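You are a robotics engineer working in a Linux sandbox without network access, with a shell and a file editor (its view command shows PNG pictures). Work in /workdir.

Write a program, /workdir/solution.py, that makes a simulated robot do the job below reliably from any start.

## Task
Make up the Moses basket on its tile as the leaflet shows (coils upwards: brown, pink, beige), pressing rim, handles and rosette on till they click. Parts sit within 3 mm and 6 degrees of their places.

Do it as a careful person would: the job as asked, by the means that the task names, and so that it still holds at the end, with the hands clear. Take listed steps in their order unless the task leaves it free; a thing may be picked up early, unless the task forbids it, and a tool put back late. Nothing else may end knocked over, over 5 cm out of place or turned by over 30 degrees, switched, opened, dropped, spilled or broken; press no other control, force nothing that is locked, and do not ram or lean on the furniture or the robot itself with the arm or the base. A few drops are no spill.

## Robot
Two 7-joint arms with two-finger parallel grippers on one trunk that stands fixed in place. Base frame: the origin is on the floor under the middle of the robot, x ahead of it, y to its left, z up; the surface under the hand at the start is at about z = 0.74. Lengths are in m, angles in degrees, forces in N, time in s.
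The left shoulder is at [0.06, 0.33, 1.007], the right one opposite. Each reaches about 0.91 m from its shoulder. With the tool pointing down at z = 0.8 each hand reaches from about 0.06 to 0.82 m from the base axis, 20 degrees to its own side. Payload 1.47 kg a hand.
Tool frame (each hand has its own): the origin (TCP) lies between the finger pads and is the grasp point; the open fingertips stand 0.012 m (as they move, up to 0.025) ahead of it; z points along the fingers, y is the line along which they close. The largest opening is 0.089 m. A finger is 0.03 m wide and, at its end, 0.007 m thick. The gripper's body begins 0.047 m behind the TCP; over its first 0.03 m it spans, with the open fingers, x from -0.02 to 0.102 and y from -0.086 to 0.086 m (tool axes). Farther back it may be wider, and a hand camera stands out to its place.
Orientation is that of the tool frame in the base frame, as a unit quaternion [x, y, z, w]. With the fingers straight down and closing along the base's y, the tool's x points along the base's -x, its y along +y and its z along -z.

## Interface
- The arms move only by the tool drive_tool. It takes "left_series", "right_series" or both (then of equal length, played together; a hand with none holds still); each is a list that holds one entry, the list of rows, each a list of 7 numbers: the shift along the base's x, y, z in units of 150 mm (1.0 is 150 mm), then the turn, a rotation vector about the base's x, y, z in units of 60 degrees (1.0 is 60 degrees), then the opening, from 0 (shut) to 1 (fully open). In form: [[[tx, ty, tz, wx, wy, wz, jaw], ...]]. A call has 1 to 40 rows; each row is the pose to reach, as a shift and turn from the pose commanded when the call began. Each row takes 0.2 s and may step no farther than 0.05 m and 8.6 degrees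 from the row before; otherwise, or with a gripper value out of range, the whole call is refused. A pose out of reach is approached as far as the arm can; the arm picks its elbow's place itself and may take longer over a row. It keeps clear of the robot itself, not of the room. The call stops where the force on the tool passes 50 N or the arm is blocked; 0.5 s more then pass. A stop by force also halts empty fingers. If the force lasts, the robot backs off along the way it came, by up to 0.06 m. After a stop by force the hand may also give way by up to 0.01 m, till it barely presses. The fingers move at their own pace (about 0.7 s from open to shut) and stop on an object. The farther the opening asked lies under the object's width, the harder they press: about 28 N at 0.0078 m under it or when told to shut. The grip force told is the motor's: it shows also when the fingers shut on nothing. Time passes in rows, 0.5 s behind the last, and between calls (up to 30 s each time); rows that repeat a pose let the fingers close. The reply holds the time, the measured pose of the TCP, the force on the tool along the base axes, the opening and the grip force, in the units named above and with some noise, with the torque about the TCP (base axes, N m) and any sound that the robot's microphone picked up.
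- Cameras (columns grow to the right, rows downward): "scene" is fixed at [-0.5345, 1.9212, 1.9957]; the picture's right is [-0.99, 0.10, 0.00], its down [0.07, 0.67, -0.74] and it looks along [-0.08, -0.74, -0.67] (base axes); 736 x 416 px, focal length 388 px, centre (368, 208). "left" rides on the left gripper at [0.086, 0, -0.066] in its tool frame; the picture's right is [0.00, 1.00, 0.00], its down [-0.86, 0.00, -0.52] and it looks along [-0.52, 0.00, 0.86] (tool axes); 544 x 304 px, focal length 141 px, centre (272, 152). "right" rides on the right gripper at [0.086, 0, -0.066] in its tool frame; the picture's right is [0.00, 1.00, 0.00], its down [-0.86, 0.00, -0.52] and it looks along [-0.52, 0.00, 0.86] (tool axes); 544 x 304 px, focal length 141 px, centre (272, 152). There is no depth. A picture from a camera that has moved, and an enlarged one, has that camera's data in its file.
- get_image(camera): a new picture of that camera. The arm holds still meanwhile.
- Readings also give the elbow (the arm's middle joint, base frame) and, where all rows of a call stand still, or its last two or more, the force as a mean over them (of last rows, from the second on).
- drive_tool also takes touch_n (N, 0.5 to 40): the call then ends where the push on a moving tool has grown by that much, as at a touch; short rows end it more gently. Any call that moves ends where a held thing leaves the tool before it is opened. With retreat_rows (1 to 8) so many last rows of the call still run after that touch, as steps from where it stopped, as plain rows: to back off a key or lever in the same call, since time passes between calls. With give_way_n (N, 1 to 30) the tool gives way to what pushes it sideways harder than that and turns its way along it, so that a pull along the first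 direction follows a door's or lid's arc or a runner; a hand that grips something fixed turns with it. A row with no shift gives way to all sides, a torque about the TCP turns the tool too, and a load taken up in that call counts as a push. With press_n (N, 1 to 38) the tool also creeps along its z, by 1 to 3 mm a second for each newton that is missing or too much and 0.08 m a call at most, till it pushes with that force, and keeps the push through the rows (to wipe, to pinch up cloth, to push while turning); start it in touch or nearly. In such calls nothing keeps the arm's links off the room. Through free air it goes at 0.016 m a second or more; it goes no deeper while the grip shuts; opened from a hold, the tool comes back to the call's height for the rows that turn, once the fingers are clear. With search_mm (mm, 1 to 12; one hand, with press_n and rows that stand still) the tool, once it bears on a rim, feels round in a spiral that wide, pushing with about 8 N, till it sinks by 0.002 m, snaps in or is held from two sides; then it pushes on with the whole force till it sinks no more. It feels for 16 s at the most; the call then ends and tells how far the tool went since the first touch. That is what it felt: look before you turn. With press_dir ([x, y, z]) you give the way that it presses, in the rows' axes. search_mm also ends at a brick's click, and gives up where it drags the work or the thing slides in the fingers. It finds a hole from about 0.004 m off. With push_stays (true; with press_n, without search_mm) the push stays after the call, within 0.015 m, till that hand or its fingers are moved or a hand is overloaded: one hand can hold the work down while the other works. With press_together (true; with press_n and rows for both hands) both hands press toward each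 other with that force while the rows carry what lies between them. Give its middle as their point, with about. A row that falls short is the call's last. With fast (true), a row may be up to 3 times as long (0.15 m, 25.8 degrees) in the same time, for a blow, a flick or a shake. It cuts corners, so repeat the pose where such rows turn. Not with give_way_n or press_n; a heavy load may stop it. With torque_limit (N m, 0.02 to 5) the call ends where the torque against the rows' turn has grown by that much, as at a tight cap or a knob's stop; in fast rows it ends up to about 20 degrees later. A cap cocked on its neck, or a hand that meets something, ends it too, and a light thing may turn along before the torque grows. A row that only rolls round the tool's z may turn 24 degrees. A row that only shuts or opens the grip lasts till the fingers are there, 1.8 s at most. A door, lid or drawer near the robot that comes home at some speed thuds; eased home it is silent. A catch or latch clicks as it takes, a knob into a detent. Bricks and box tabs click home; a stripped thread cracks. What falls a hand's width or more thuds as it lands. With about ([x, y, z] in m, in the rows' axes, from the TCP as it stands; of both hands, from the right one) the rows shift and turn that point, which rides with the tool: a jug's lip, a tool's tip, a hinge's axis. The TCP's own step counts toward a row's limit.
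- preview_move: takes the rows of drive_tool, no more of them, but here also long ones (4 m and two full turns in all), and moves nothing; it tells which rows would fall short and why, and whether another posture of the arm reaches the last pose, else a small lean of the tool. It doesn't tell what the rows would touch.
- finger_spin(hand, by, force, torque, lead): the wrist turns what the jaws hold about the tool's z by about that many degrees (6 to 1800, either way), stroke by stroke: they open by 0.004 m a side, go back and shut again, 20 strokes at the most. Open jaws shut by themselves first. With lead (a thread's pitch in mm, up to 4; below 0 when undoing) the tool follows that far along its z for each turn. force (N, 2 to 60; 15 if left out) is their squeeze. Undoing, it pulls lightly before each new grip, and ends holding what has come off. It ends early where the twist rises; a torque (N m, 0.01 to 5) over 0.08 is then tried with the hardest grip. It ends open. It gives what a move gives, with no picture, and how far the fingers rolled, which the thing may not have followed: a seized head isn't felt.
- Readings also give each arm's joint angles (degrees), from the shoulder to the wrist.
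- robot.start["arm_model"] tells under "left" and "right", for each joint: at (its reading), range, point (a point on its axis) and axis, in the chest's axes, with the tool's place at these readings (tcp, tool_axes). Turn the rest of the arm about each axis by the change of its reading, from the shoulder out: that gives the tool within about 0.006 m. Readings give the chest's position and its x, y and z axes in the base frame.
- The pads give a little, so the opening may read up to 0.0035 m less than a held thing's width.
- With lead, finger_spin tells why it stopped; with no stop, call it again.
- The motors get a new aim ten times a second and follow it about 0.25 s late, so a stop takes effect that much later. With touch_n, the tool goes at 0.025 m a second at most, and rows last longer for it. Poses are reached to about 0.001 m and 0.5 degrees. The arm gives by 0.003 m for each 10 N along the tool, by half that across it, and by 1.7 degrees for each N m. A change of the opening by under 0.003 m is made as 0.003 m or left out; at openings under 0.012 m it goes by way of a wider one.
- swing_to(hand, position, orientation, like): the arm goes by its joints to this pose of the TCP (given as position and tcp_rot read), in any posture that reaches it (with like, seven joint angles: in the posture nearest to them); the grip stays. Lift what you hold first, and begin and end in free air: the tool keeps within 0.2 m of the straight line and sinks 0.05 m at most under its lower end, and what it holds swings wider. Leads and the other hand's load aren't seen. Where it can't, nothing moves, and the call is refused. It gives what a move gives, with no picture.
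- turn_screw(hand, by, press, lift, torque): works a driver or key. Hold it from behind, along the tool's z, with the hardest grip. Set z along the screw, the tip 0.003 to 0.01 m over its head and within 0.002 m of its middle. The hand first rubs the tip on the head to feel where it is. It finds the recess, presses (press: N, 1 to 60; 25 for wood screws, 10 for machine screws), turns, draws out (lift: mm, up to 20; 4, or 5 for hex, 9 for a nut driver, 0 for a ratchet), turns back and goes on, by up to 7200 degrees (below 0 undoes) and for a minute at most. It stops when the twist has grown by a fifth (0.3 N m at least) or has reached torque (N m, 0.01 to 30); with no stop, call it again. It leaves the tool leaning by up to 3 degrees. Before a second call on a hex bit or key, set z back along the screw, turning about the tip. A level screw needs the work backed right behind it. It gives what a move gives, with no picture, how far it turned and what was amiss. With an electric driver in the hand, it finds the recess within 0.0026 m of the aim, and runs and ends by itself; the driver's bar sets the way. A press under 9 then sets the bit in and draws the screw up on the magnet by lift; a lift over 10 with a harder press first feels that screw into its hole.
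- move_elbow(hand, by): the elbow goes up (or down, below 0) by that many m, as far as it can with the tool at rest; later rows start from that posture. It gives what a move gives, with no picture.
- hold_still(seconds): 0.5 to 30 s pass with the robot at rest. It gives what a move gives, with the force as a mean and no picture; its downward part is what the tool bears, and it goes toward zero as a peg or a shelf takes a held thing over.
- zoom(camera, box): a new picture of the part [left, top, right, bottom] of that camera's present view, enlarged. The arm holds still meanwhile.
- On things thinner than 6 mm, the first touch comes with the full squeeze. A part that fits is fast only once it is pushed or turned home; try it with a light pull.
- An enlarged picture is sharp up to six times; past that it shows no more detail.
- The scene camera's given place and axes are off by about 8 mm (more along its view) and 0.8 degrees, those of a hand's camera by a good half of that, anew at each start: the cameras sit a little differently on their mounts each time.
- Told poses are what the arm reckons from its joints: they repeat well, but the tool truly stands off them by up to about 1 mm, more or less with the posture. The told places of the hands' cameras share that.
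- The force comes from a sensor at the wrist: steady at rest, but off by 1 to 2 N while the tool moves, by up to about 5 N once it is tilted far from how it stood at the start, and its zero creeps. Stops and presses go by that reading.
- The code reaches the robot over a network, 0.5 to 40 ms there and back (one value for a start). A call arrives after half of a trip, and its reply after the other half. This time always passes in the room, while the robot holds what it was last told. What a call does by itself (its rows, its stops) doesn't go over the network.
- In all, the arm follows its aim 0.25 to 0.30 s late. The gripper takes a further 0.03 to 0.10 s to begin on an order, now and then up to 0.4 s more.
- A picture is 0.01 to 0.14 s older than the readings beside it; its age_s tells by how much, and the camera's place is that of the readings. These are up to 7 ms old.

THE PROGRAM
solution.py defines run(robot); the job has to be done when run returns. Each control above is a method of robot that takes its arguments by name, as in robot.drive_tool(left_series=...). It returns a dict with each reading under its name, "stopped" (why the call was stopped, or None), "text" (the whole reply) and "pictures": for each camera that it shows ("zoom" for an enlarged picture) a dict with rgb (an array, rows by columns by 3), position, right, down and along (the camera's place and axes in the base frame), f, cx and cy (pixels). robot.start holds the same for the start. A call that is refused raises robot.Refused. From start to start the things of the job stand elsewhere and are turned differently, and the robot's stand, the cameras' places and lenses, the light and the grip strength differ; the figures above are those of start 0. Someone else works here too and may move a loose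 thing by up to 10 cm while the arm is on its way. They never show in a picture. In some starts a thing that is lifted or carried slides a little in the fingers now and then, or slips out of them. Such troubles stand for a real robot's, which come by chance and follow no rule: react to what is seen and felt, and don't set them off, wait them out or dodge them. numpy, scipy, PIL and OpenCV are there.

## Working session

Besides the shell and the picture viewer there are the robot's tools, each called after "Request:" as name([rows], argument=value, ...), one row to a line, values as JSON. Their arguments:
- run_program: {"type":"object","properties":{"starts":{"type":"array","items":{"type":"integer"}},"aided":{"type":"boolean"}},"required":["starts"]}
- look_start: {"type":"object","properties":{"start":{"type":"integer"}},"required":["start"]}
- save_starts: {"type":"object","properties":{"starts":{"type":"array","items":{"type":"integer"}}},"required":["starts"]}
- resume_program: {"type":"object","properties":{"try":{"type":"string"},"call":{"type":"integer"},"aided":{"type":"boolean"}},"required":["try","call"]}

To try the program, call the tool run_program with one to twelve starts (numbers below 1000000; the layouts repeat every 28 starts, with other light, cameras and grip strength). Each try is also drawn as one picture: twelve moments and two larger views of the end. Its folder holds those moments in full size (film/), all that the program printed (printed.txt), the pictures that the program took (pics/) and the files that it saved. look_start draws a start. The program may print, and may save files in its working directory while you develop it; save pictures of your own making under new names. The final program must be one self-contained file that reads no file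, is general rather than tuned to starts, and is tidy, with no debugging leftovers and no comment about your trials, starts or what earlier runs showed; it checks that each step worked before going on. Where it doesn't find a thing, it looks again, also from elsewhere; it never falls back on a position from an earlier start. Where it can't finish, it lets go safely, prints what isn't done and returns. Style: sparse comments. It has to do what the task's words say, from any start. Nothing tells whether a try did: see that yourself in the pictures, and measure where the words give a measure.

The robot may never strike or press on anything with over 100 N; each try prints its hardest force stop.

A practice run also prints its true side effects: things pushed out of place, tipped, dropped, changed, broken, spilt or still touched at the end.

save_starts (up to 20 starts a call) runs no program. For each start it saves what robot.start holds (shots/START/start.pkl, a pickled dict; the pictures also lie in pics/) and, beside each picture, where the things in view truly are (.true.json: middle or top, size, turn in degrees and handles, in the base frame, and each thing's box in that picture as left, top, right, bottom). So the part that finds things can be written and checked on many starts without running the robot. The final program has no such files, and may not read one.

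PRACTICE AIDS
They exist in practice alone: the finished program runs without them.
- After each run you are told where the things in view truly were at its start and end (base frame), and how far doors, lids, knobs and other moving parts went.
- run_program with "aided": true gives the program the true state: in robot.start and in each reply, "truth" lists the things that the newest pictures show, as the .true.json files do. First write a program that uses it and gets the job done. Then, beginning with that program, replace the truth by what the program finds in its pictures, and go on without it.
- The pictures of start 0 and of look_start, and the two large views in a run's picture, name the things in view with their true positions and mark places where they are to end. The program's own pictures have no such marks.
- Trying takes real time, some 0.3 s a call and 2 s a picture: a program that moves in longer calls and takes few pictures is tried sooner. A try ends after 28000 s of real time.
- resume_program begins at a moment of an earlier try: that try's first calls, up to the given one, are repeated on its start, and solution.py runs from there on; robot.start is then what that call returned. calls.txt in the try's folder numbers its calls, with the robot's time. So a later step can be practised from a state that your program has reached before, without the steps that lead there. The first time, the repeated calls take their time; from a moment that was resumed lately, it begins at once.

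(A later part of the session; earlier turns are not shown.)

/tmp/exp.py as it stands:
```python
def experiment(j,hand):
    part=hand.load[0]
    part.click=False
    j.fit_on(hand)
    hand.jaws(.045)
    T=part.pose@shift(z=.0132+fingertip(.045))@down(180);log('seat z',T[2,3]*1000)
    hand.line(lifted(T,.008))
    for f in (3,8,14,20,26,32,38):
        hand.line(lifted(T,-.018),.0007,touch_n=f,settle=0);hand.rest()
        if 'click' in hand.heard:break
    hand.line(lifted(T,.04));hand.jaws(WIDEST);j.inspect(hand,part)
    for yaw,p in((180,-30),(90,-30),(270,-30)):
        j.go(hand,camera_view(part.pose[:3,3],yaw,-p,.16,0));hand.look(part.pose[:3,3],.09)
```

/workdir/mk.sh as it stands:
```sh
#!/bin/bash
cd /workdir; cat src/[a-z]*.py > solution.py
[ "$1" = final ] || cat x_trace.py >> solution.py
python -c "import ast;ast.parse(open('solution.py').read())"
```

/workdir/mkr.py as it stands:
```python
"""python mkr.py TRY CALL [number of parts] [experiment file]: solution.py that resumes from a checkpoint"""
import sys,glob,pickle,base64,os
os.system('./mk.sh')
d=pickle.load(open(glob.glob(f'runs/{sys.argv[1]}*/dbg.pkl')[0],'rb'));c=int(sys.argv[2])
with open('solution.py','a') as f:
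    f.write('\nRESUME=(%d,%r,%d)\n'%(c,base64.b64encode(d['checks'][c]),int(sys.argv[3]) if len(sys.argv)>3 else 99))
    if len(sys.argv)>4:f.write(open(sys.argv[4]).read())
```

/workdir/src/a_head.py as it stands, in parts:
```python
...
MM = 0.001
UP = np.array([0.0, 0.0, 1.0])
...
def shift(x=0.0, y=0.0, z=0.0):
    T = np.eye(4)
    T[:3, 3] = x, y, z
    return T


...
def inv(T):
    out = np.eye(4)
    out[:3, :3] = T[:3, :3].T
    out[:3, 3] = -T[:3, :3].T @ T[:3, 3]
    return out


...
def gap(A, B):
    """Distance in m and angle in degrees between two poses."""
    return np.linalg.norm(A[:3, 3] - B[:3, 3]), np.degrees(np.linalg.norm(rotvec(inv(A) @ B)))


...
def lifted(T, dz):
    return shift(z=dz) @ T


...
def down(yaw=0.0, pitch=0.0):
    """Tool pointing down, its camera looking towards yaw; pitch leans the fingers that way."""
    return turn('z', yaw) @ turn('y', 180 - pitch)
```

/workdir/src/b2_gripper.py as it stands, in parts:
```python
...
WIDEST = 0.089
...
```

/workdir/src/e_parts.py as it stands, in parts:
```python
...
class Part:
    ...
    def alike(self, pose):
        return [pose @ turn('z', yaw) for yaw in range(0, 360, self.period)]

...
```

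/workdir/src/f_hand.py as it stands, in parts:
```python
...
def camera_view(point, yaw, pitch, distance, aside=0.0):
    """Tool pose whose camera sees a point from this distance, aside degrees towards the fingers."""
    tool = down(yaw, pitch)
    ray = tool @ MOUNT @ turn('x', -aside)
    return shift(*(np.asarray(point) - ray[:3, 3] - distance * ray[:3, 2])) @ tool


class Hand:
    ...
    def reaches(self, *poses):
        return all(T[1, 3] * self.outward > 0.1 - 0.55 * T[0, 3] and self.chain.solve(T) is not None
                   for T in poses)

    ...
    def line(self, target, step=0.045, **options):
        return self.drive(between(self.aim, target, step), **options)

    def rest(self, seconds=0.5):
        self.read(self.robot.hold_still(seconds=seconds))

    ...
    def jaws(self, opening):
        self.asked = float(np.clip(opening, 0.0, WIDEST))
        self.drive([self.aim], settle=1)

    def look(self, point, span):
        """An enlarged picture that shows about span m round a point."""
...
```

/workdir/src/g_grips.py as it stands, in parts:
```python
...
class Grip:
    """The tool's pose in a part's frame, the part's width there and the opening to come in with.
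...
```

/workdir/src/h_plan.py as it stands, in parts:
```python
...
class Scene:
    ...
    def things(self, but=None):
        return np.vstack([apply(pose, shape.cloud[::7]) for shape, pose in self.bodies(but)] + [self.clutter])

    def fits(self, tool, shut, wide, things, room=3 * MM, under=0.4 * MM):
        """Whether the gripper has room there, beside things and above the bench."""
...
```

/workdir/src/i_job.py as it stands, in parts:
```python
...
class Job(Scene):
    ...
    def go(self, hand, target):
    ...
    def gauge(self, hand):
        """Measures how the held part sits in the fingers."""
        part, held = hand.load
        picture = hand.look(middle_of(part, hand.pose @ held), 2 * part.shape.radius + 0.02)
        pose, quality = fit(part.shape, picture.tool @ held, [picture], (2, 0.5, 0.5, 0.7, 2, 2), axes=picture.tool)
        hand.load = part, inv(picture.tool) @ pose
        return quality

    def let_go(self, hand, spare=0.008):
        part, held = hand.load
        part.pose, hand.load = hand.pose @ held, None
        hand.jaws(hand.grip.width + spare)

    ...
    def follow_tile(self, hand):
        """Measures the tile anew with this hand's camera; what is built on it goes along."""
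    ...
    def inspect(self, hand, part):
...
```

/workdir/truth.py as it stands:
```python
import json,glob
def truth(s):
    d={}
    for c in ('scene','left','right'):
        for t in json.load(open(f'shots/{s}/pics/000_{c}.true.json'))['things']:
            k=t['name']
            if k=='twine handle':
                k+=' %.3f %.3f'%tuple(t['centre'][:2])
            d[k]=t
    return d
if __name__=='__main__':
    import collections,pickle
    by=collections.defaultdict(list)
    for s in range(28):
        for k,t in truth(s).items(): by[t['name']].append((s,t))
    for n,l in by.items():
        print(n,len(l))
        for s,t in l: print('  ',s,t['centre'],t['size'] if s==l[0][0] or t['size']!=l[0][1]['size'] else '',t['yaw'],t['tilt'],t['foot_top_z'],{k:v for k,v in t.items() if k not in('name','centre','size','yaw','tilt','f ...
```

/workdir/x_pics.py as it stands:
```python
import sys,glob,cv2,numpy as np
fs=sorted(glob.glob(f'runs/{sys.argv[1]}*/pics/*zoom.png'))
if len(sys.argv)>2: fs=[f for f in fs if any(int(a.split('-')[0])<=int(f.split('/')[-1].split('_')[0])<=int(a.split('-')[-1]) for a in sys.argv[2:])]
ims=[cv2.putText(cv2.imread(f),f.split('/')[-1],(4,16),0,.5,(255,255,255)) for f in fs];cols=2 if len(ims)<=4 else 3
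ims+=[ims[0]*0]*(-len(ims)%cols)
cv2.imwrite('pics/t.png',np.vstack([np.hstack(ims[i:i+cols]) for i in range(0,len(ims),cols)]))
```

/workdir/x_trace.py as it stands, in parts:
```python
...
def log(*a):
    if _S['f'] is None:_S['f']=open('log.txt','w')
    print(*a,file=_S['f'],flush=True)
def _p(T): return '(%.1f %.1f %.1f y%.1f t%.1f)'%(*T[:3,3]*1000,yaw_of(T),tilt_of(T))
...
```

```bash
cd /workdir
cat > e1.py <<'EOF'

def experiment(j,hand):
    part=hand.load[0]
    part.seat=shift(0,0,.0315)
    def tool():
        seat=j.seat(part)
        return min((T @ inv(hand.load[1]) for T in part.alike(seat)), key=lambda T: gap(T, seat @ down(180))[1])
    hand.jaws(hand.opening-.008)
    j.go(hand,lifted(tool(),.025));hand.line(lifted(tool(),.015))
    j.follow_tile(hand);j.gauge(hand)
    target=tool();log('target',_p(target))
    hand.line(lifted(target,.009),.002)
    hand.line(lifted(target,-.002),.001,touch_n=4);hand.rest()
    T=hand.aim;hand.heard=''
    for d in np.arange(1,14):
        hand.line(lifted(T,-d*MM),.001,settle=3)
        log('      torque',hand.reply['right_ft_torque'],_p(hand.pose))
        if 'snap' in hand.heard or hand.force[2]>38:break
    for k in range(3):
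        hand.line(lifted(hand.aim,(hand.force[2]-1)*.3*MM),.002,settle=3)
    j.gauge(hand)
    j.let_go(hand);hand.line(lifted(hand.aim,.045),.01);hand.jaws(WIDEST)
    part.pose,part.placed=j.seat(part),True
    j.inspect(hand,part)
    c=j.bench.tile[:3,3]+[0,0,.03]
    for yaw,pitch,distance,aside in ((270,0,.17,0),(270,-10,.15,-20),(180,-25,.16,-6),(180,0,.17,0),(90,0,.17,0),(180,-35,.15,-10),(90,20,.15,0),(270,20,.15,0)):
        views=[camera_view(c,yaw+more,pitch+lean,distance,aside) for lean in (0,15,-15) for more in (0,30,-30,60,-60)]
        view=next((T for T in views if hand.reaches(T)),None)
        if view is not None:
            j.go(hand,view);hand.look(c,.12);hand.look(j.bench.tile[:3,3],.19)
EOF
python mkr.py 016 208 1 e1.py
```

```text
(no output)
```

Request:
resume_program(try="016_start17", call=208)

```text
start 17: the program ran to its end; ended at 425 s after 56 calls; force stops 0; side effects: none; picture: runs/018_start17/film.png
truly, at the start (base frame, m): hessian lining middle [0.52, 0.118, 0.768], turned 144.0 degrees; brown twine coil middle [0.451, -0.331, 0.75], turned -169.0 degrees; pink twine coil middle [0.625, 0.145, 0.753], turned -90.0 degrees; beige twine coil middle [0.62, -0.205, 0.753], turned -90.0 degrees; oval mattress middle [0.724, 0.092, 0.758], turned -127.0 degrees; tiny pillow middle [0.668, 0.334, 0.754], turned -179.0 degrees; gingham quilt middle [0.726, -0.236, 0.753], turned -5.0 degrees; gingham hood middle [0.707, -0.352, 0.765], turned -61.0 degrees; pinned rim middle [0.67, -0.03, 0.756], turned -90.0 degrees; twine handle middle [0.386, 0.013, 0.743], turned -36.0 degrees; twine handle middle [0.527, -0.129, 0.752], turned 140.0 degrees; small marble tile middle [0.55, -0.03, 0.756], turned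 -90.0 degrees; green project board middle [0.635, -0.03, 0.747], turned -90.0 degrees
truly, at the end (base frame, m): hessian lining middle [0.55, -0.029, 0.778], turned -90.0 degrees; brown twine coil middle [0.551, -0.029, 0.768], turned 90.0 degrees; pink twine coil middle [0.551, -0.029, 0.777], turned 90.0 degrees; beige twine coil middle [0.55, -0.029, 0.786], turned 89.0 degrees; oval mattress middle [0.724, 0.092, 0.758], turned -127.0 degrees; gingham quilt middle [0.726, -0.236, 0.753], turned -5.0 degrees; gingham hood middle [0.707, -0.352, 0.765], turned -61.0 degrees; pinned rim middle [0.669, -0.03, 0.756], turned -90.0 degrees; twine handle middle [0.386, 0.013, 0.743], turned -36.0 degrees; twine handle middle [0.527, -0.129, 0.752], turned 140.0 degrees; small marble tile middle [0.551, -0.029, 0.756], turned -90.0 degrees; green project board middle [0.635, -0.03, 0.747], turned -90.0 degrees; moses leaflet middle [0.907, -0.067, 0.873], turned -89.0 degrees
```

```bash
cd /workdir && cat runs/018_start17/log.txt | cut -c1-250; tail -5 runs/018_start17/calls.txt
```

```text
     #209 348.7s drive r 2  [670.6 -30.3 802. ] F [-0.3  0.1 -0.1] op 49.3/0 STOP stopped in row 2 (right hand): the held thing left the tool; the commanded pose is now the measured one 
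     #210 351.2s drive r 8  [550.3 -30.6 838.5] F [-0.4 -0.1 -0.1] op 49.3/0  
     #211 352.3s drive r 3  [549.7 -30.9 827.9] F [-0.4  0.1  0. ] op 49.3/0  
   fit001 follow_tile (550.4 -28.8 758.8 y-90.0 t0.0) d [-0.9   0.18 -0.  ] [-0.    0.    0.02] q 0.96
   fit002 gauge (550.6 -31.3 805.5 y-90.7 t0.4) d [ 0.97  0.12 -0.07] [ 0.06  0.21 -0.31] q 0.09
   held off by [ 1.22 -0.13  0.5 ] [-0.02 -0.18  0.38]
target (550.5 -28.6 812.9 y-89.8 t179.8)
     #214 354.3s drive r 6  [550.  -28.7 822. ] F [-0.3  0.   0.2] op 49.3/0  
     #215 357.7s drive r 14 {'touch_n': 4} [550.9 -28.1 812.9] F [-0.8 -0.2  2.7] op 49.3/0  
     #216 358.7s hold_ r 0  [550.9 -28.1 812.9] F [-0.8 -0.2  3.2] op 49.3/1  
     #217 360.2s drive r 5  [551.  -28.1 812.9] F [-0.8 -0.9  5.7] op 49.3/0  
      torque [0.04, -0.03, 0.01] (551.0 -28.1 812.9 y-89.8 t179.8)
     #218 361.8s drive r 5  [551.2 -27.9 812.7] F [-0.6 -0.6  6.5] op 49.6/1  
      torque [-0.02, 0.01, 0.01] (551.2 -27.9 812.7 y-89.8 t179.8)
     #219 363.4s drive r 5  [551.2 -27.9 812.7] F [-0.6 -0.5  6.5] op 49.6/1  
      torque [-0.02, 0.01, 0.0] (551.2 -27.9 812.7 y-89.8 t179.7)
     #220 364.9s drive r 5  [551.3 -27.9 812.6] F [-1.4 -0.1  8.3] op 49.6/2  
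      torque [-0.01, 0.05, 0.0] (551.3 -27.9 812.6 y-89.8 t179.8)
     #221 366.5s drive r 5  [551.6 -27.8 812.3] F [-2.  -0.4  9.9] op 49.6/2  
      torque [-0.02, 0.11, 0.02] (551.6 -27.8 812.3 y-89.8 t179.8)
     #222 368.1s drive r 5  [551.8 -27.7 812.3] F [-2.6 -0.6 11.6] op 50.0/2  
      torque [-0.05, 0.16, 0.02] (551.8 -27.7 812.3 y-89.7 t179.8)
     #223 369.6s drive r 5  [552.  -27.6 812.2] F [-3.1 -0.9 13.4] op 50.3/4  
      torque [-0.06, 0.21, 0.02] (552.0 -27.6 812.2 y-89.7 t179.8)
     #224 371.2s drive r 5  [551.8 -27.6 811.4] F [-2.4 -0.8 12.9] op 50.0/2  
      torque [-0.05, 0.16, 0.03] (551.8 -27.6 811.4 y-89.7 t179.9)
     #225 372.8s drive r 5  [551.9 -27.5 811.1] F [-2.5 -1.  14.2] op 50.3/3  
      torque [-0.05, 0.21, 0.03] (551.9 -27.5 811.1 y-89.7 t179.9)
     #226 374.3s drive r 5  [552.2 -27.4 811. ] F [-3.1 -1.5 16.1] op 50.3/4  
      torque [-0.07, 0.27, 0.03] (552.2 -27.4 811.0 y-89.8 t179.7)
     #227 375.9s drive r 5  [552.5 -27.4 811.2] F [-3.4 -1.6 17.7] op 50.7/4  
      torque [-0.07, 0.34, 0.04] (552.5 -27.4 811.2 y-89.7 t179.7)
     #228 377.5s drive r 5  [552.7 -27.3 811.1] F [-3.9 -2.  19.4] op 50.7/5  
      torque [-0.09, 0.39, 0.03] (552.7 -27.3 811.1 y-89.7 t179.7)
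     #229 379.0s drive r 5  [552.9 -27.1 810.8] F [-4.7 -2.4 21.1] op 51.3/6  
      torque [-0.12, 0.35, 0.05] (552.9 -27.1 810.8 y-89.7 t179.7)
     #230 381.0s drive r 7  [552.5 -27.1 811.3] F [-1.5 -0.1 11.4] op 50.3/4  
     #231 382.6s drive r 5  [552.4 -27.2 811.7] F [0.  0.8 7.3] op 50.3/3  
     #232 383.9s drive r 4  [551.9 -27.6 812.2] F [0.7 0.8 5.6] op 50.3/3  
   fit003 gauge (552.5 -26.5 789.9 y-87.7 t1.4) d [-1.57  0.08 -0.1 ] [-0.12  1.41  2.52] q 0.30
   held off by [ 0.2  -0.27  0.6 ] [-0.13 -1.59 -2.14]
     #234 385.6s drive r 2  [551.6 -27.9 812.5] F [-0.4  0.2  0. ] op 67.3/0  
     #235 387.6s drive r 7  [549.9 -28.9 854.6] F [-0.3  0.4 -0.3] op 67.3/0  
     #236 388.7s drive r 2  [549.9 -28.9 854.6] F [-0.3  0.3 -0.2] op 88.7/0  
   fit004 follow_tile (550.6 -28.9 758.8 y-90.0 t0.0) d [0.09 0.17 0.  ] [-0.    0.   -0.09] q 1.00
   fit005 inspect (550.1 -31.1 790.0 y-89.8 t0.1) d [ 1.19 -0.62 -0.02] [0.05 0.02 0.41] q 0.18
  NOTE seated rim [ 1.19 -0.62 -0.02] [0.05 0.02 0.41] 0.17994858611825193
     #239 394.2s drive r 22  [550.6 -27.5 867.5] F [-0.5  0.2  0.2] op 88.7/0  
     #240 395.8s drive r 5  [550.3 -27.6 868. ] F [-0.4  0.3 -0.1] op 88.7/0  
     #243 397.8s drive r 7  [550.7 -99.6 859.1] F [-0.5  0.5 -0.1] op 88.7/0  
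     #246 402.1s drive r 18  [500.6 -28.6 852.6] F [-0.1  0.3 -0.5] op 88.7/0  
     #249 404.4s drive r 8  [552.4 -28.5 868.5] F [-0.6  0.3 -0.1] op 88.7/0  
     #252 408.3s drive r 16  [550.2 -30.5 868.3] F [-0.3  0.2  0. ] op 88.7/0  
     #255 413.0s drive r 20  [481.1 -28.7 830.6] F [ 0.1  0.5 -0.7] op 88.7/0  
     #258 418.4s drive r 23  [550.3 -41.6 850.6] F [-0.5  0.2 -0.2] op 88.7/0  
     #261 423.5s drive r 22  [550.6 -17.8 850.4] F [-0.2 -0.1  0.3] op 88.7/0  
     #262 425.1s drive r 5  [549.8 -15.6 850.5] F [-0.3  0.2  0.1] op 88.7/0  
END cpu 2 clock 425.1 calls 264
260 418.4 s zoom
261 423.5 s drive_tool
262 425.1 s drive_tool
263 425.1 s zoom
264 425.1 s zoom
```

```bash
cd /workdir && sed -n 216,224p runs/017_start17/calls.txt; cat > e1.py <<'EOF'

def pre(j,hand):
    part=hand.load[0];hand.load=None;hand.asked=WIDEST;hand.rest();hand.aim=hand.pose
    part.seat=shift(0,0,.0315)
    part.pose,part.placed=j.bench.tile@shift(0,0,.0315),True
    j.follow_tile(hand)
    part.pose=j.bench.tile@shift(0,0,.0315)
    return part
def push(hand,n=24):
    T=hand.aim;hand.heard=''
    for d in np.arange(1,n,1.5):
        hand.line(lifted(T,-d*MM),.001,settle=3)
        log('      torque',hand.reply['right_ft_torque'],_p(hand.pose))
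        if 'snap' in hand.heard or hand.force[2]>36 or T[2,3]-hand.pose[2,3]>.006:break
    for k in range(3):
        hand.line(lifted(hand.aim,(hand.force[2]-1)*.45*MM),.002,settle=3)
def experiment(j,hand):
    part=pre(j,hand)
    tool=part.pose@Grip(0,0,0.0,59.3,180).tool
    hand.asked=.07
    hand.line(lifted(tool,.015));hand.line(tool,.002)
    for w in (.06,.057,.054,.051):hand.jaws(w)
    hand.look(part.pose[:3,3],.12)
    push(hand)
    hand.look(part.pose[:3,3],.12)
    hand.jaws(.07);hand.line(lifted(tool,.045),.01);hand.jaws(WIDEST)
    j.inspect(hand,part)
EOF
python mkr.py 016 208 1 e1.py
```

```text
216 357.4 s drive_tool
217 359.4 s drive_tool
218 360.5 s drive_tool
219 360.5 s zoom
220 360.6 s zoom
221 362.1 s drive_tool
222 363.2 s drive_tool
223 365.7 s drive_tool
224 366.7 s hold_still
```

Request:
resume_program(try="017_start17", call=220)

```text
start 17: the program ran to its end; ended at 402 s after 30 calls; force stops 0; side effects: none; picture: runs/019_start17/film.png
truly, at the start (base frame, m): hessian lining middle [0.52, 0.118, 0.768], turned 144.0 degrees; brown twine coil middle [0.451, -0.331, 0.75], turned -169.0 degrees; pink twine coil middle [0.625, 0.145, 0.753], turned -90.0 degrees; beige twine coil middle [0.62, -0.205, 0.753], turned -90.0 degrees; oval mattress middle [0.724, 0.092, 0.758], turned -127.0 degrees; tiny pillow middle [0.668, 0.334, 0.754], turned -179.0 degrees; gingham quilt middle [0.726, -0.236, 0.753], turned -5.0 degrees; gingham hood middle [0.707, -0.352, 0.765], turned -61.0 degrees; pinned rim middle [0.67, -0.03, 0.756], turned -90.0 degrees; twine handle middle [0.386, 0.013, 0.743], turned -36.0 degrees; twine handle middle [0.527, -0.129, 0.752], turned 140.0 degrees; small marble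 tile middle [0.55, -0.03, 0.756], turned -90.0 degrees; green project board middle [0.635, -0.03, 0.747], turned -90.0 degrees
truly, at the end (base frame, m): hessian lining middle [0.55, -0.03, 0.778], turned -90.0 degrees; brown twine coil middle [0.551, -0.03, 0.768], turned 90.0 degrees; pink twine coil middle [0.551, -0.03, 0.777], turned 90.0 degrees; beige twine coil middle [0.55, -0.03, 0.786], turned 91.0 degrees; oval mattress middle [0.724, 0.092, 0.758], turned -127.0 degrees; tiny pillow middle [0.668, 0.334, 0.754], turned -179.0 degrees; pinned rim middle [0.55, -0.03, 0.799], turned -91.0 degrees; twine handle middle [0.386, 0.013, 0.743], turned -36.0 degrees; twine handle middle [0.527, -0.129, 0.752], turned 140.0 degrees; ribbon rosette middle [0.626, 0.334, 0.755], turned -77.0 degrees; small marble tile middle [0.551, -0.029, 0.756], turned -90.0 degrees; green project board middle [0.635, -0.03, 0.747], turned -90.0 degrees; moses leaflet middle [0.907, -0.067, 0.873], turned -89.0 degrees
```

```bash
cd /workdir && cat runs/019_start17/log.txt | cut -c1-250; python x_pics.py 019
```

```text
     #209 361.9s hold_ r 0  [550.3 -28.4 861.9] F [-0.3  0.1 -0.2] op 88.7/0  
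   fit001 follow_tile (550.3 -29.0 758.8 y-90.0 t0.0) d [-0.64  0.11  0.  ] [-0.    0.   -0.03] q 0.99
     #211 363.1s drive r 3  [550.3 -29.2 826. ] F [-0.3  0.2  0. ] op 70.0/0  
     #212 365.7s drive r 10  [550.8 -29.4 811.3] F [-0.3  0.3  0.2] op 70.0/0  
     #213 366.9s drive r 2  [550.8 -29.4 811.4] F [-0.2  0.3  0.1] op 59.8/0  
     #214 367.8s drive r 2  [550.8 -29.4 811.4] F [-0.3  0.2  0.3] op 59.2/8  
     #215 369.0s drive r 2  [550.8 -29.4 811.5] F [-0.4  0.3  0.2] op 59.2/16  
     #216 369.9s drive r 2  [550.8 -29.4 811.5] F [-0.3  0.2  0.2] op 59.2/27  
     #218 371.6s drive r 5  [550.9 -29.3 811.5] F [-0.1  0.4  2.6] op 59.2/28  
      torque [-0.04, -0.04, 0.0] (550.9 -29.3 811.5 y-90.0 t179.8)
     #219 373.1s drive r 5  [551.2 -29.3 811.4] F [-1.8 -0.7  6. ] op 59.2/27  
      torque [-0.07, 0.0, 0.0] (551.2 -29.3 811.4 y-90.0 t179.8)
     #220 374.7s drive r 5  [551.2 -29.4 811.3] F [-2.9 -1.2  7.8] op 59.2/27  
      torque [-0.08, 0.02, 0.01] (551.2 -29.4 811.3 y-90.0 t179.8)
     #221 376.2s drive r 5  [551.3 -29.4 811.3] F [-4.5 -2.2 11.3] op 59.2/28  
      torque [-0.1, 0.07, 0.01] (551.3 -29.4 811.3 y-90.0 t179.8)
     #222 377.8s drive r 5  [551.3 -29.3 811.3] F [-3.5 -2.  12.1] op 59.2/28  
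      torque [-0.11, 0.1, 0.01] (551.3 -29.3 811.3 y-90.0 t179.8)
     #223 379.4s drive r 5  [551.4 -29.2 811.2] F [-5.1 -3.1 15.5] op 59.2/28  
      torque [-0.12, 0.13, 0.01] (551.4 -29.2 811.2 y-90.0 t179.7)
     #224 380.9s drive r 5  [551.6 -29.1 811.2] F [-5.7 -3.6 17.2] op 59.2/27  
      torque [-0.11, 0.17, 0.01] (551.6 -29.1 811.2 y-90.0 t179.7)
     #225 382.5s drive r 5  [552.1 -29.  811.3] F [-7.5 -4.6 20.5] op 59.2/27  
      torque [-0.15, 0.21, 0.01] (552.1 -29.0 811.3 y-90.0 t179.7)
     #226 384.1s drive r 5  [552.3 -28.9 811.3] F [-8.5 -5.1 22.2] op 59.2/28  
      torque [-0.14, 0.22, 0.0] (552.3 -28.9 811.3 y-90.0 t179.7)
     #227 385.6s drive r 5  [552.4 -28.8 811.3] F [-9.4 -5.7 24. ] op 59.2/27  
      torque [-0.16, 0.25, -0.02] (552.4 -28.8 811.3 y-90.0 t179.6)
     #228 387.2s drive r 5  [552.5 -28.6 810.9] F [-8.6 -5.7 26. ] op 59.2/28  
      torque [-0.12, 0.25, 0.0] (552.5 -28.6 810.9 y-90.0 t179.4)
     #229 392.0s drive r 21  [552.5 -26.5 795.2] F [-3.6 -1.  24.9] op 58.8/26  
      torque [-0.09, 0.03, 0.0] (552.5 -26.5 795.2 y-90.0 t179.4)
     #230 394.3s drive r 9  [551.6 -26.9 795.2] F [1.4 1.5 9.5] op 58.8/25  
     #231 395.9s drive r 5  [549.8 -27.8 795.3] F [1.  1.6 4.6] op 58.8/25  
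     #232 397.3s drive r 4  [549.6 -28.1 795.5] F [2.4 1.8 2.9] op 58.8/26  
     #234 398.9s drive r 2  [549.7 -28.  795.5] F [-0.3  0.3  0. ] op 70.0/0  
     #235 400.8s drive r 7  [547.8 -29.1 840.6] F [-0.4  0.4 -0.2] op 70.0/0  
     #236 402.0s drive r 2  [548.  -30.2 840.4] F [-0.4  0.3  0.1] op 88.7/0  
   fit002 follow_tile (551.4 -28.2 758.8 y-90.0 t0.0) d [-0.87  1.11  0.  ] [-0.    0.   -0.05] q 0.99
   fit003 inspect (551.2 -29.4 790.8 y-91.8 t0.3) d [ 1.22 -0.2   0.48] [ 0.09 -0.27 -1.74] q 0.56
  NOTE seated rim [ 1.22 -0.2   0.48] [ 0.09 -0.27 -1.74] 0.5578947368421052
END cpu 1 clock 402.0 calls 238
```

View /workdir/pics/t.png

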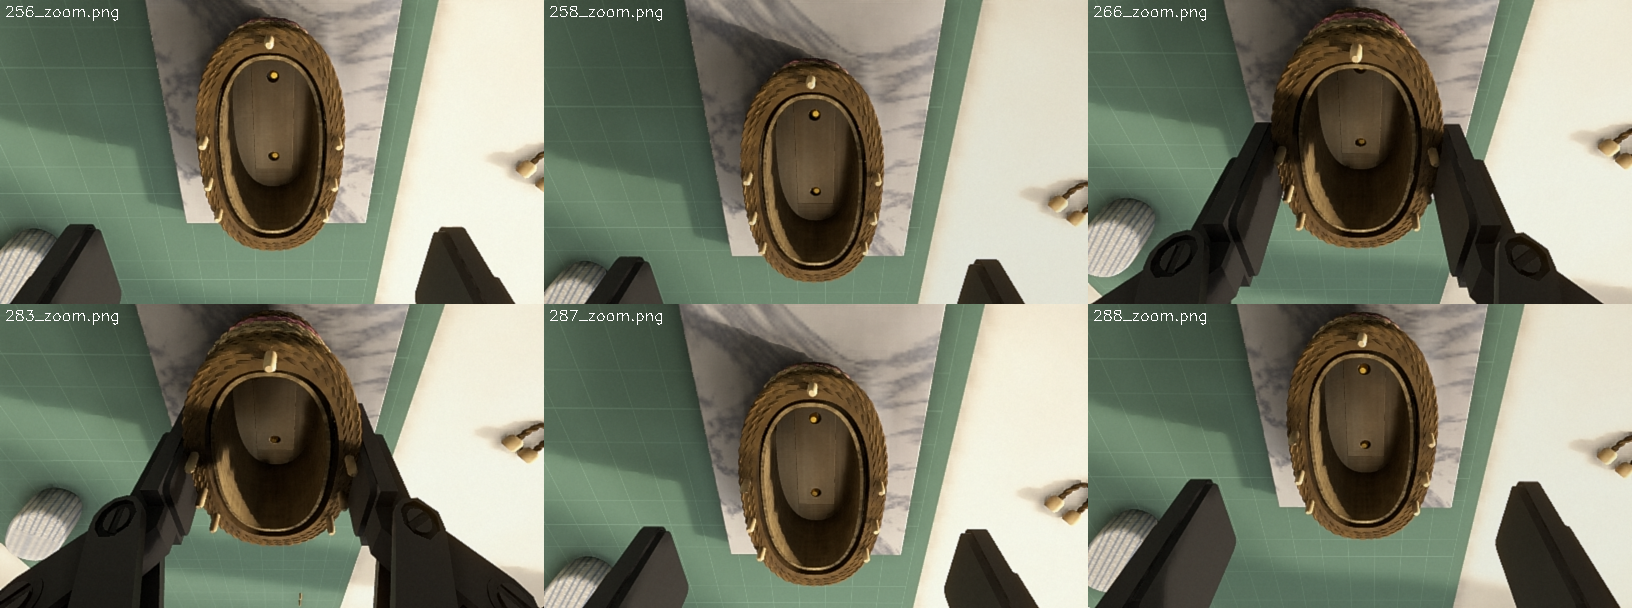

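```bash
cd /workdir && cat > e1.py <<'EOF'

def pre(j,hand):
    part=hand.load[0];hand.load=None;hand.asked=WIDEST;hand.rest();hand.aim=hand.pose
    part.seat=shift(0,0,.0315)
    part.pose,part.placed=j.bench.tile@shift(0,0,.0315),True
    j.follow_tile(hand)
    part.pose=j.bench.tile@shift(0,0,.0315)
    return part
def push(hand,n=16):
    T=hand.aim;hand.heard='';P=hand.pose
    r=np.r_[(T[:3,3]-hand.chain.shoulder)[:2],0];r/=np.linalg.norm(r)
    for d in range(n):
        step=-1.5*MM*(UP+.3*r)+.25*MM*hand.force*[1,1,0]
        hand.line(shift(*step)@hand.aim,.001,settle=3)
        log('      torque',hand.reply['right_ft_torque'],_p(hand.pose),'aim-T',(hand.aim-T)[:3,3]*1000,'pose-P',(hand.pose-P)[:3,3]*1000)
        if 'snap' in hand.heard or hand.force[2]>38 or T[2,3]-hand.pose[2,3]>.005:break
    hand.line(lifted(T,-1.5*MM),.003,settle=3)
    hand.line(lifted(T,.003),.003,settle=3)
def experiment(j,hand):
    part=pre(j,hand)
    tool=part.pose@Grip(0,0,14.0,45,180).tool
    hand.asked=.045
    hand.line(lifted(tool,.015));hand.line(lifted(tool,.005),.002)
    hand.look(part.pose[:3,3],.12)
    hand.line(lifted(tool,-.002),.0007,touch_n=3);hand.rest()
    push(hand)
    hand.look(part.pose[:3,3],.12)
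    hand.line(lifted(tool,-.002),.0007,touch_n=3);hand.rest()
    hand.line(lifted(tool,.035),.01);hand.jaws(WIDEST)
    j.inspect(hand,part)
EOF
python mkr.py 016 208 1 e1.py
```

```text
(no output)
```

Request:
resume_program(try="017_start17", call=220)

```text
start 17: the program ran to its end; ended at 401 s after 31 calls; force stops 0; side effects: none; picture: runs/020_start17/film.png
truly, at the start (base frame, m): hessian lining middle [0.52, 0.118, 0.768], turned 144.0 degrees; brown twine coil middle [0.451, -0.331, 0.75], turned -169.0 degrees; pink twine coil middle [0.625, 0.145, 0.753], turned -90.0 degrees; beige twine coil middle [0.62, -0.205, 0.753], turned -90.0 degrees; oval mattress middle [0.724, 0.092, 0.758], turned -127.0 degrees; tiny pillow middle [0.668, 0.334, 0.754], turned -179.0 degrees; gingham quilt middle [0.726, -0.236, 0.753], turned -5.0 degrees; gingham hood middle [0.707, -0.352, 0.765], turned -61.0 degrees; pinned rim middle [0.67, -0.03, 0.756], turned -90.0 degrees; twine handle middle [0.386, 0.013, 0.743], turned -36.0 degrees; twine handle middle [0.527, -0.129, 0.752], turned 140.0 degrees; small marble tile middle [0.55, -0.03, 0.756], turned -90.0 degrees; green project board middle [0.635, -0.03, 0.747], turned -90.0 degrees
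truly, at the end (base frame, m): hessian lining middle [0.55, -0.029, 0.778], turned -90.0 degrees; brown twine coil middle [0.551, -0.029, 0.768], turned 90.0 degrees; pink twine coil middle [0.551, -0.029, 0.777], turned 90.0 degrees; beige twine coil middle [0.551, -0.029, 0.786], turned 90.0 degrees; oval mattress middle [0.724, 0.092, 0.758], turned -127.0 degrees; tiny pillow middle [0.668, 0.334, 0.754], turned -179.0 degrees; pinned rim middle [0.55, -0.029, 0.798], turned -90.0 degrees; twine handle middle [0.386, 0.013, 0.743], turned -36.0 degrees; twine handle middle [0.527, -0.129, 0.752], turned 140.0 degrees; small marble tile middle [0.55, -0.03, 0.756], turned -90.0 degrees; green project board middle [0.635, -0.03, 0.747], turned -90.0 degrees; moses leaflet middle [0.907, -0.067, 0.873], turned -89.0 degrees
```

```bash
cd /workdir && cat runs/020_start17/log.txt | cut -c1-200
```

```text
     #209 361.8s hold_ r 0  [550.3 -28.2 861.9] F [-0.4  0.  -0.1] op 88.7/0  
   fit001 follow_tile (550.1 -29.6 758.8 y-90.0 t0.0) d [-0.12 -0.06  0.  ] [-0.    0.   -0.02] q 0.98
     #211 363.2s drive r 3  [550.8 -29.6 842.2] F [-0.2 -0.2  0.1] op 44.9/0  
     #212 365.4s drive r 8  [550.7 -29.7 832.6] F [-0.2  0.2  0.1] op 44.9/0  
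     #214 367.8s drive r 13 {'touch_n': 3} [550.8 -29.8 829.3] F [-0.4  0.3  0.9] op 44.9/0 STOP stopped in row 9 (right hand): the force on the tool changed by as much as was asked; the commanded pos
     #215 368.8s hold_ r 0  [550.9 -29.8 829.3] F [-0.3  0.2  0.8] op 44.9/0  
     #216 370.4s drive r 5  [550.2 -29.4 829. ] F [0.2 0.4 2.3] op 45.2/0  
      torque [-0.05, -0.1, 0.0] (550.2 -29.4 829.0 y-90.2 t179.7) aim-T [-0.46 -0.18 -1.5 ] pose-P [-0.7  0.4 -0.3]
     #217 371.9s drive r 5  [550.2 -29.6 828.9] F [-0.2  0.7  5. ] op 45.2/1  
      torque [-0.04, -0.12, 0.0] (550.2 -29.6 828.9 y-90.2 t179.7) aim-T [-0.79 -0.32 -3.  ] pose-P [-0.7  0.2 -0.4]
     #218 373.5s drive r 5  [550.3 -29.4 828.8] F [-0.6 -0.4  6.5] op 45.2/0  
      torque [-0.07, -0.08, 0.0] (550.3 -29.4 828.8 y-90.3 t179.7) aim-T [-1.23 -0.38 -4.5 ] pose-P [-0.6  0.4 -0.5]
     #219 375.1s drive r 5  [550.3 -29.4 828.7] F [-0.3  0.2  9. ] op 45.2/1  
      torque [-0.07, -0.06, 0.01] (550.3 -29.4 828.7 y-90.2 t179.7) aim-T [-1.76 -0.71 -6.  ] pose-P [-0.6  0.4 -0.6]
     #220 376.6s drive r 5  [550.4 -29.4 828.6] F [-0.5 -0.2 10.5] op 45.6/1  
      torque [-0.05, -0.02, 0.0] (550.4 -29.4 828.6 y-90.2 t179.7) aim-T [-2.22 -0.9  -7.5 ] pose-P [-0.5  0.4 -0.7]
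     #221 378.2s drive r 5  [550.1 -29.4 828.6] F [-0.1  0.  11.7] op 45.6/2  
      torque [-0.09, -0.08, 0.01] (550.1 -29.4 828.6 y-90.2 t179.6) aim-T [-2.73 -1.18 -9.  ] pose-P [-0.8  0.4 -0.7]
     #222 379.7s drive r 5  [550.2 -29.4 828.5] F [-0.8 -0.8 14.8] op 45.9/2  
      torque [-0.08, -0.04, 0.0] (550.2 -29.4 828.5 y-90.3 t179.5) aim-T [ -3.14  -1.42 -10.5 ] pose-P [-0.7  0.4 -0.8]
     #223 381.3s drive r 5  [549.8 -29.6 828.4] F [ 0.2  0.4 15.7] op 46.2/4  
      torque [-0.05, -0.02, -0.01] (549.8 -29.6 828.4 y-90.2 t179.4) aim-T [ -3.72  -1.85 -12.  ] pose-P [-1.1  0.2 -0.9]
     #224 382.9s drive r 5  [549.9 -29.5 828.3] F [-0.8 -0.2 18.6] op 46.9/4  
      torque [-0.05, -0.02, 0.0] (549.9 -29.5 828.3 y-90.2 t179.3) aim-T [ -4.05  -1.99 -13.5 ] pose-P [-1.   0.3 -1. ]
     #225 384.4s drive r 5  [550.  -29.5 828.2] F [-1.5 -0.9 20.3] op 46.9/5  
      torque [-0.07, 0.02, 0.0] (550.0 -29.5 828.2 y-90.2 t179.3) aim-T [ -4.64  -2.27 -15.  ] pose-P [-0.9  0.3 -1.1]
     #226 386.0s drive r 5  [549.9 -29.5 828.1] F [-1.1 -0.8 21.3] op 47.3/6  
      torque [-0.08, 0.0, 0.0] (549.9 -29.5 828.1 y-90.3 t179.2) aim-T [-0.9  0.3 -1.2] pose-P [-1.   0.3 -1.2]
     #227 387.6s drive r 5  [549.8 -29.6 828.1] F [-0.2  0.2 23.7] op 46.9/7  
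      torque [-0.1, 0.04, 0.0] (549.8 -29.6 828.1 y-90.2 t179.2) aim-T [-1.56 -0.13 -2.7 ] pose-P [-1.1  0.2 -1.2]
     #228 389.1s drive r 5  [549.9 -29.6 828.1] F [-0.9 -0.1 25.1] op 46.9/7  
      torque [-0.1, 0.04, 0.0] (549.9 -29.6 828.1 y-90.2 t179.2) aim-T [-1.99 -0.32 -4.2 ] pose-P [-1.   0.2 -1.2]
     #229 390.7s drive r 5  [549.5 -29.7 827.7] F [-1.1 -0.8 27.7] op 47.3/8  
      torque [-0.11, 0.01, -0.01] (549.5 -29.7 827.7 y-90.3 t178.9) aim-T [-2.6  -0.58 -5.7 ] pose-P [-1.4  0.1 -1.6]
     #230 392.3s drive r 5  [549.4 -29.8 826.8] F [-1.2 -0.8 27.8] op 47.3/9  ['heard: snap']
      torque [-0.13, 0.04, 0.01] (549.4 -29.8 826.8 y-90.3 t178.9) aim-T [-3.26 -1.01 -7.2 ] pose-P [-1.5  0.  -2.5]
     #231 394.0s drive r 6  [550.7 -29.6 827.4] F [ 0.   0.7 20.5] op 45.9/4  
     #232 395.6s drive r 5  [550.5 -29.7 827.7] F [ 1.2  2.  14.4] op 45.2/3  
     #234 397.1s drive r 12 {'touch_n': 3} [550.1 -29.8 828. ] F [-1.  -0.2  2.1] op 44.5/0 STOP stopped in row 5 (right hand): the force on the tool changed by as much as was asked; the commanded pos
     #235 398.1s hold_ r 0  [550.3 -29.6 828. ] F [-0.8  0.   1.4] op 44.5/0  
     #236 399.9s drive r 6  [551.1 -29.8 861.8] F [-0.3  0.2  0. ] op 43.9/0  
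     #237 401.2s drive r 2  [551.1 -29.8 861.7] F [-0.2  0.3 -0.1] op 88.7/0  
   fit002 follow_tile (550.5 -29.4 758.8 y-90.0 t0.0) d [-0.2   0.32  0.  ] [-0.    0.    0.01] q 0.99
   fit003 inspect (550.9 -29.0 790.8 y-90.5 t0.5) d [-0.4   0.41  0.46] [-0.15  0.44 -0.5 ] q 0.80
  NOTE seated rim [-0.4   0.41  0.46] [-0.15  0.44 -0.5 ] 0.7956403269754768
END cpu 1 clock 401.2 calls 239
```

```bash
cd /workdir
cat > e1.py <<'EOF'

def experiment(j,hand):
    part=hand.load[0];hand.load=None;hand.asked=WIDEST;hand.rest();hand.aim=hand.pose
    part.pose,part.placed=j.bench.tile@shift(0,0,.0315),True
    c=j.bench.tile[:3,3]+[0,0,.03]
    for yaw,pitch,distance,aside in ((270,0,.17,0),(270,-10,.15,-20),(180,-25,.16,-6),(180,0,.17,0),(90,0,.17,0),(180,-35,.15,-10),(90,20,.15,0),(270,20,.15,0),(180,25,.15,0),(270,-30,.16,-10)):
        views=[camera_view(c,yaw+more,pitch+lean,distance,aside) for lean in (0,15,-15) for more in (0,30,-30,60,-60)]
        view=next((T for T in views if hand.reaches(T) and j.fits(T,WIDEST,WIDEST,j.things())),None)
        if view is not None:
            j.go(hand,view);hand.look(c,.11);hand.look(j.bench.tile[:3,3],.19)
EOF
python mkr.py 016 208 1 e1.py; tail -2 runs/020_start17/calls.txt; cat x_dims.py x_lib.py
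```

```text
250 401.2 s zoom
251 401.3 s zoom
exec(''.join(open(f'src/{n}.py').read() for n in('a_head','c_shapes','d_vision')))
import pickle,sys
np.set_printoptions(precision=2,suppress=True,linewidth=170)
MOUNT=shift(0.086,0,-0.066);MOUNT[:3,:3]=Rotation.from_matrix(np.array([[0,1,0],[-.8557,0,-.5174],[-.5174,0,.8557]]).T).as_matrix()
o=pickle.load(open('runs/011_start0/f.pkl','rb'));fix=pickle.load(open('fix0.pkl','rb'))
def rim(a,b,ai,bi,h,n,e,hx,hy,gx,gy,rx,r,ph,tip,tap):
    return Shape(ring(a,b,ai,bi,h,n,e,'brown'),*[pin(p,h,r,ph,tip,tap) for p in[(hx,hy),(hx,-hy),(gx,gy),(gx,-gy),(-gx,gy),(-gx,-gy),(rx,0)]])
def lining(A,B,fh,a,b,H,n,e):
    return Shape(oval([(0,0,0),(A-1,B-1,0),(A,B,1),(A,B,fh-1),(A-1,B-1,fh),(a,b,fh),(a,b,H/2),(a,b,H-e),(a-e,b-e,H),(a-2,b-2,H),(a-2,b-2,H/2),(a-2,b-2,4),(0,0,4)],'brown',n))
def handle(hx,r,h,foot,neck,low,high,half,spring,top,rr):
    return Shape(bead((hx,0),r,h,foot,neck,low,high),bead((-hx,0),r,h,foot,neck,low,high),arch(half,h,spring,top,rr))
def hood(hy,*c):
    return Shape(bead((0,hy),*BEAD),bead((0,-hy),*BEAD),canopy(*c))
BEAD=(4,9,3,2.6,1.2,1.5)
def ros(r0,h0,r1,h1,h2,r3,h3): return Shape(turned([(0,0),(r0,0),(r0,h0),(r1,h1),(r1,h2),(r3,h3),(0,h3)],'blue'))
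def at(c,yaw,h): return level(c[0],c[1],.749,yaw)
J={'beige':('right',lambda *p:Shape(ring(*p,'beige')),[51.5,28.5,45,23,9,2.5,1],level(.62,-.305,.749,-90)),
'pink':('left',lambda *p:Shape(ring(*p,'pink')),[50,27.5,45,23,9,2.5,1],level(.614,.074,.749,75)),
'brown':('right',lambda *p:Shape(ring(*p,'brown')),[49,27,45,23,9,2.5,1],None),
'rim':('right',rim,[53,29.5,45,23,8,2.5,1,-26,23.5,10,25.5,49,1.5,6,.8,1.5],level(.689,-.08,.749,-179)),
'lining':('left',lining,[47.5,25.5,3.5,44,22,39,2.5,.7],None),
'h1':('right',handle,[10,4,9,3,2.6,1.2,1.5,10,16,26,1.6],shift(.533,-.283,.752)@turn('z',96)@turn('x',97)@shift(0,0,-.014)),
'hood':('right',hood,[23.5,24.5,8,24,25,1,-12,2.1],level(.633,-.507,.749,90)@turn('y',-4)@shift(.0105)),
'quilt':('right',lambda *p:Shape(cushion(*p,'gingham')),[23,16.5,9,4,2],level(.715,-.332,.749,136)),
'matt':('left',lambda *p:Shape(cushion(*p,'white')),[40,18,19,2.5,2],level(.73,.018,.749,96)),
'pillow':('left',lambda *p:Shape(cushion(*p,'white')),[8,12.5,10,4,2],level(.63,.17,.749,-70)),
'ros':('left',ros,[5.5,5,6,6,9.5,2,12],level(.695,.181,.749,0)),
}
def draw(shape,pose,pics,fn,ms=None):
    ims=[]
    for p in pics:
        im=cv2.resize(p.rgb[:,:,::-1].astype('u1'),None,fx=1.5,fy=1.5,interpolation=cv2.INTER_CUBIC);m=match(shape,pose,p,1*MM)
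        if m:
          for u,s,w in zip(p.project(apply(pose,m['points'])),m['seen'],m['weight']):
            cv2.circle(im,tuple(np.round((u+.5)*1.5-.5).astype(int).tolist()),0,(0,255,255),-1)
            if w>.2:cv2.circle(im,tuple(np.round((s+.5)*1.5-.5).astype(int).tolist()),0,(0,0,255),-1)
        ims.append(im)
    ims+=[ims[0]*0]*(len(ims)%2)
    cv2.imwrite(fn,np.vstack([np.hstack(ims[i:i+2]) for i in range(0,len(ims),2)]))
if __name__=='__main__':
  for name in sys.argv[1:] or J:
    side,make,p0,pose=J[name];p0=np.array(p0,float);p=p0.copy()
    pics=[Picture(d,twist(fix[side])) for d in o[name]]
    if pose is None:
        c,yaw,t,h={'brown':((.484,-.508,.75),140,12,.0045),'lining':((.446,.109,.765),-47,8,.0195)}[name]
        pose=max((fit(make(*p),shift(*c)@turn('z',a)@turn('x',t)@turn('z',yaw-a)@shift(z=-h),pics,(5,5,5,10,10,10),(4,2,1)) for a in range(0,360,60)),key=lambda r:r[1])[0]
    pose,q=fit(make(*p),pose,pics,(5,5,5,10,10,10))
    for reach in (2,1.5,1,1,.8,.8):
        sh=make(*p);ms=[m for m in(match(sh,pose,pc,reach*MM) for pc in pics) if m]
        D=np.array([(make(*(p+d)).points-sh.points)/.01 for d in .01*np.eye(len(p))])
        def res(v):
            V=sh.points+np.tensordot(v[6:6+len(p)],D,1);T=pose@twist(v[:6]*[MM,MM,MM,.01,.01,.01]);u=v[6+len(p):].reshape(-1,2)
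            return np.concatenate([misfit(m,u[i]*m['scale']*MM+m['picture'].project(apply(T,V[m['ends'][:,0]]*(1-m['share'])+V[m['ends'][:,1]]*m['share'])))*np.sqrt(m['weight']) for i,m in enumerate(ms)]+[(p+v[6:6+len(p)]-p0)*.15,u.ravel()*.5])
        r=least_squares(res,np.zeros(6+len(p)+2*len(ms)),loss='cauchy',f_scale=.25*reach)
        p=p+r.x[6:6+len(p)];pose=pose@twist(r.x[:6]*[MM,MM,MM,.01,.01,.01])
    print(name,p,'pose',pose[:3,3]*1000,'%.1f %.1f'%(yaw_of(pose),tilt_of(pose)),'med %.3f'%np.median(np.abs(r.fun)),q,(make(*p).high-make(*p).low)*1000)
    draw(make(*p),pose,pics,f'pics/d_{name}.png')
import glob,pickle,sys,time
exec(''.join(open(f).read() for f in sorted(glob.glob('/workdir/src/[a-e]*.py'))))
np.set_printoptions(precision=2,suppress=True,linewidth=170)
from truth import truth
from x_sheet import sheet
def load_pic(d):
    p=Picture.__new__(Picture);p.__dict__.update(d);p.rgb=p.rgb.astype(np.float32);return p
def load_pic(d,cast=np.zeros(3)):
    p=Picture.__new__(Picture);p.__dict__.update(d);p.rgb=p.rgb.astype(np.float32)
    if 'cast' not in d:p.cast=colour_cast(p.rgb,cast)
    return p
N={'lining':'hessian lining','brown coil':'brown twine coil','pink coil':'pink twine coil','beige coil':'beige twine coil','rim':'pinned rim','mattress':'oval mattress','quilt':'gingham quilt','pillow':'tiny pillow','hood':'gingham hood','first handle':'twine handle','second handle':'twine handle','rosette':'ribbon rosette'}
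```

Request:
resume_program(try="020_start17", call=251)

```text
start 17: the program ran to its end; ended at 448 s after 33 calls; force stops 0; side effects: none; picture: runs/021_start17/film.png
truly, at the start (base frame, m): hessian lining middle [0.52, 0.118, 0.768], turned 144.0 degrees; brown twine coil middle [0.451, -0.331, 0.75], turned -169.0 degrees; pink twine coil middle [0.625, 0.145, 0.753], turned -90.0 degrees; beige twine coil middle [0.62, -0.205, 0.753], turned -90.0 degrees; oval mattress middle [0.724, 0.092, 0.758], turned -127.0 degrees; tiny pillow middle [0.668, 0.334, 0.754], turned -179.0 degrees; gingham quilt middle [0.726, -0.236, 0.753], turned -5.0 degrees; gingham hood middle [0.707, -0.352, 0.765], turned -61.0 degrees; pinned rim middle [0.67, -0.03, 0.756], turned -90.0 degrees; twine handle middle [0.386, 0.013, 0.743], turned -36.0 degrees; twine handle middle [0.527, -0.129, 0.752], turned 140.0 degrees; small marble tile middle [0.55, -0.03, 0.756], turned -90.0 degrees; green project board middle [0.635, -0.03, 0.747], turned -90.0 degrees
truly, at the end (base frame, m): hessian lining middle [0.55, -0.029, 0.778], turned -90.0 degrees; beige twine coil middle [0.551, -0.029, 0.786], turned 90.0 degrees; oval mattress middle [0.724, 0.092, 0.758], turned -127.0 degrees; pinned rim middle [0.55, -0.029, 0.798], turned -90.0 degrees; twine handle middle [0.386, 0.013, 0.743], turned -36.0 degrees; twine handle middle [0.527, -0.129, 0.752], turned 140.0 degrees; small marble tile middle [0.55, -0.03, 0.756], turned -90.0 degrees; green project board middle [0.635, -0.03, 0.747], turned -90.0 degrees; moses leaflet middle [0.907, -0.067, 0.873], turned -89.0 degrees
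```

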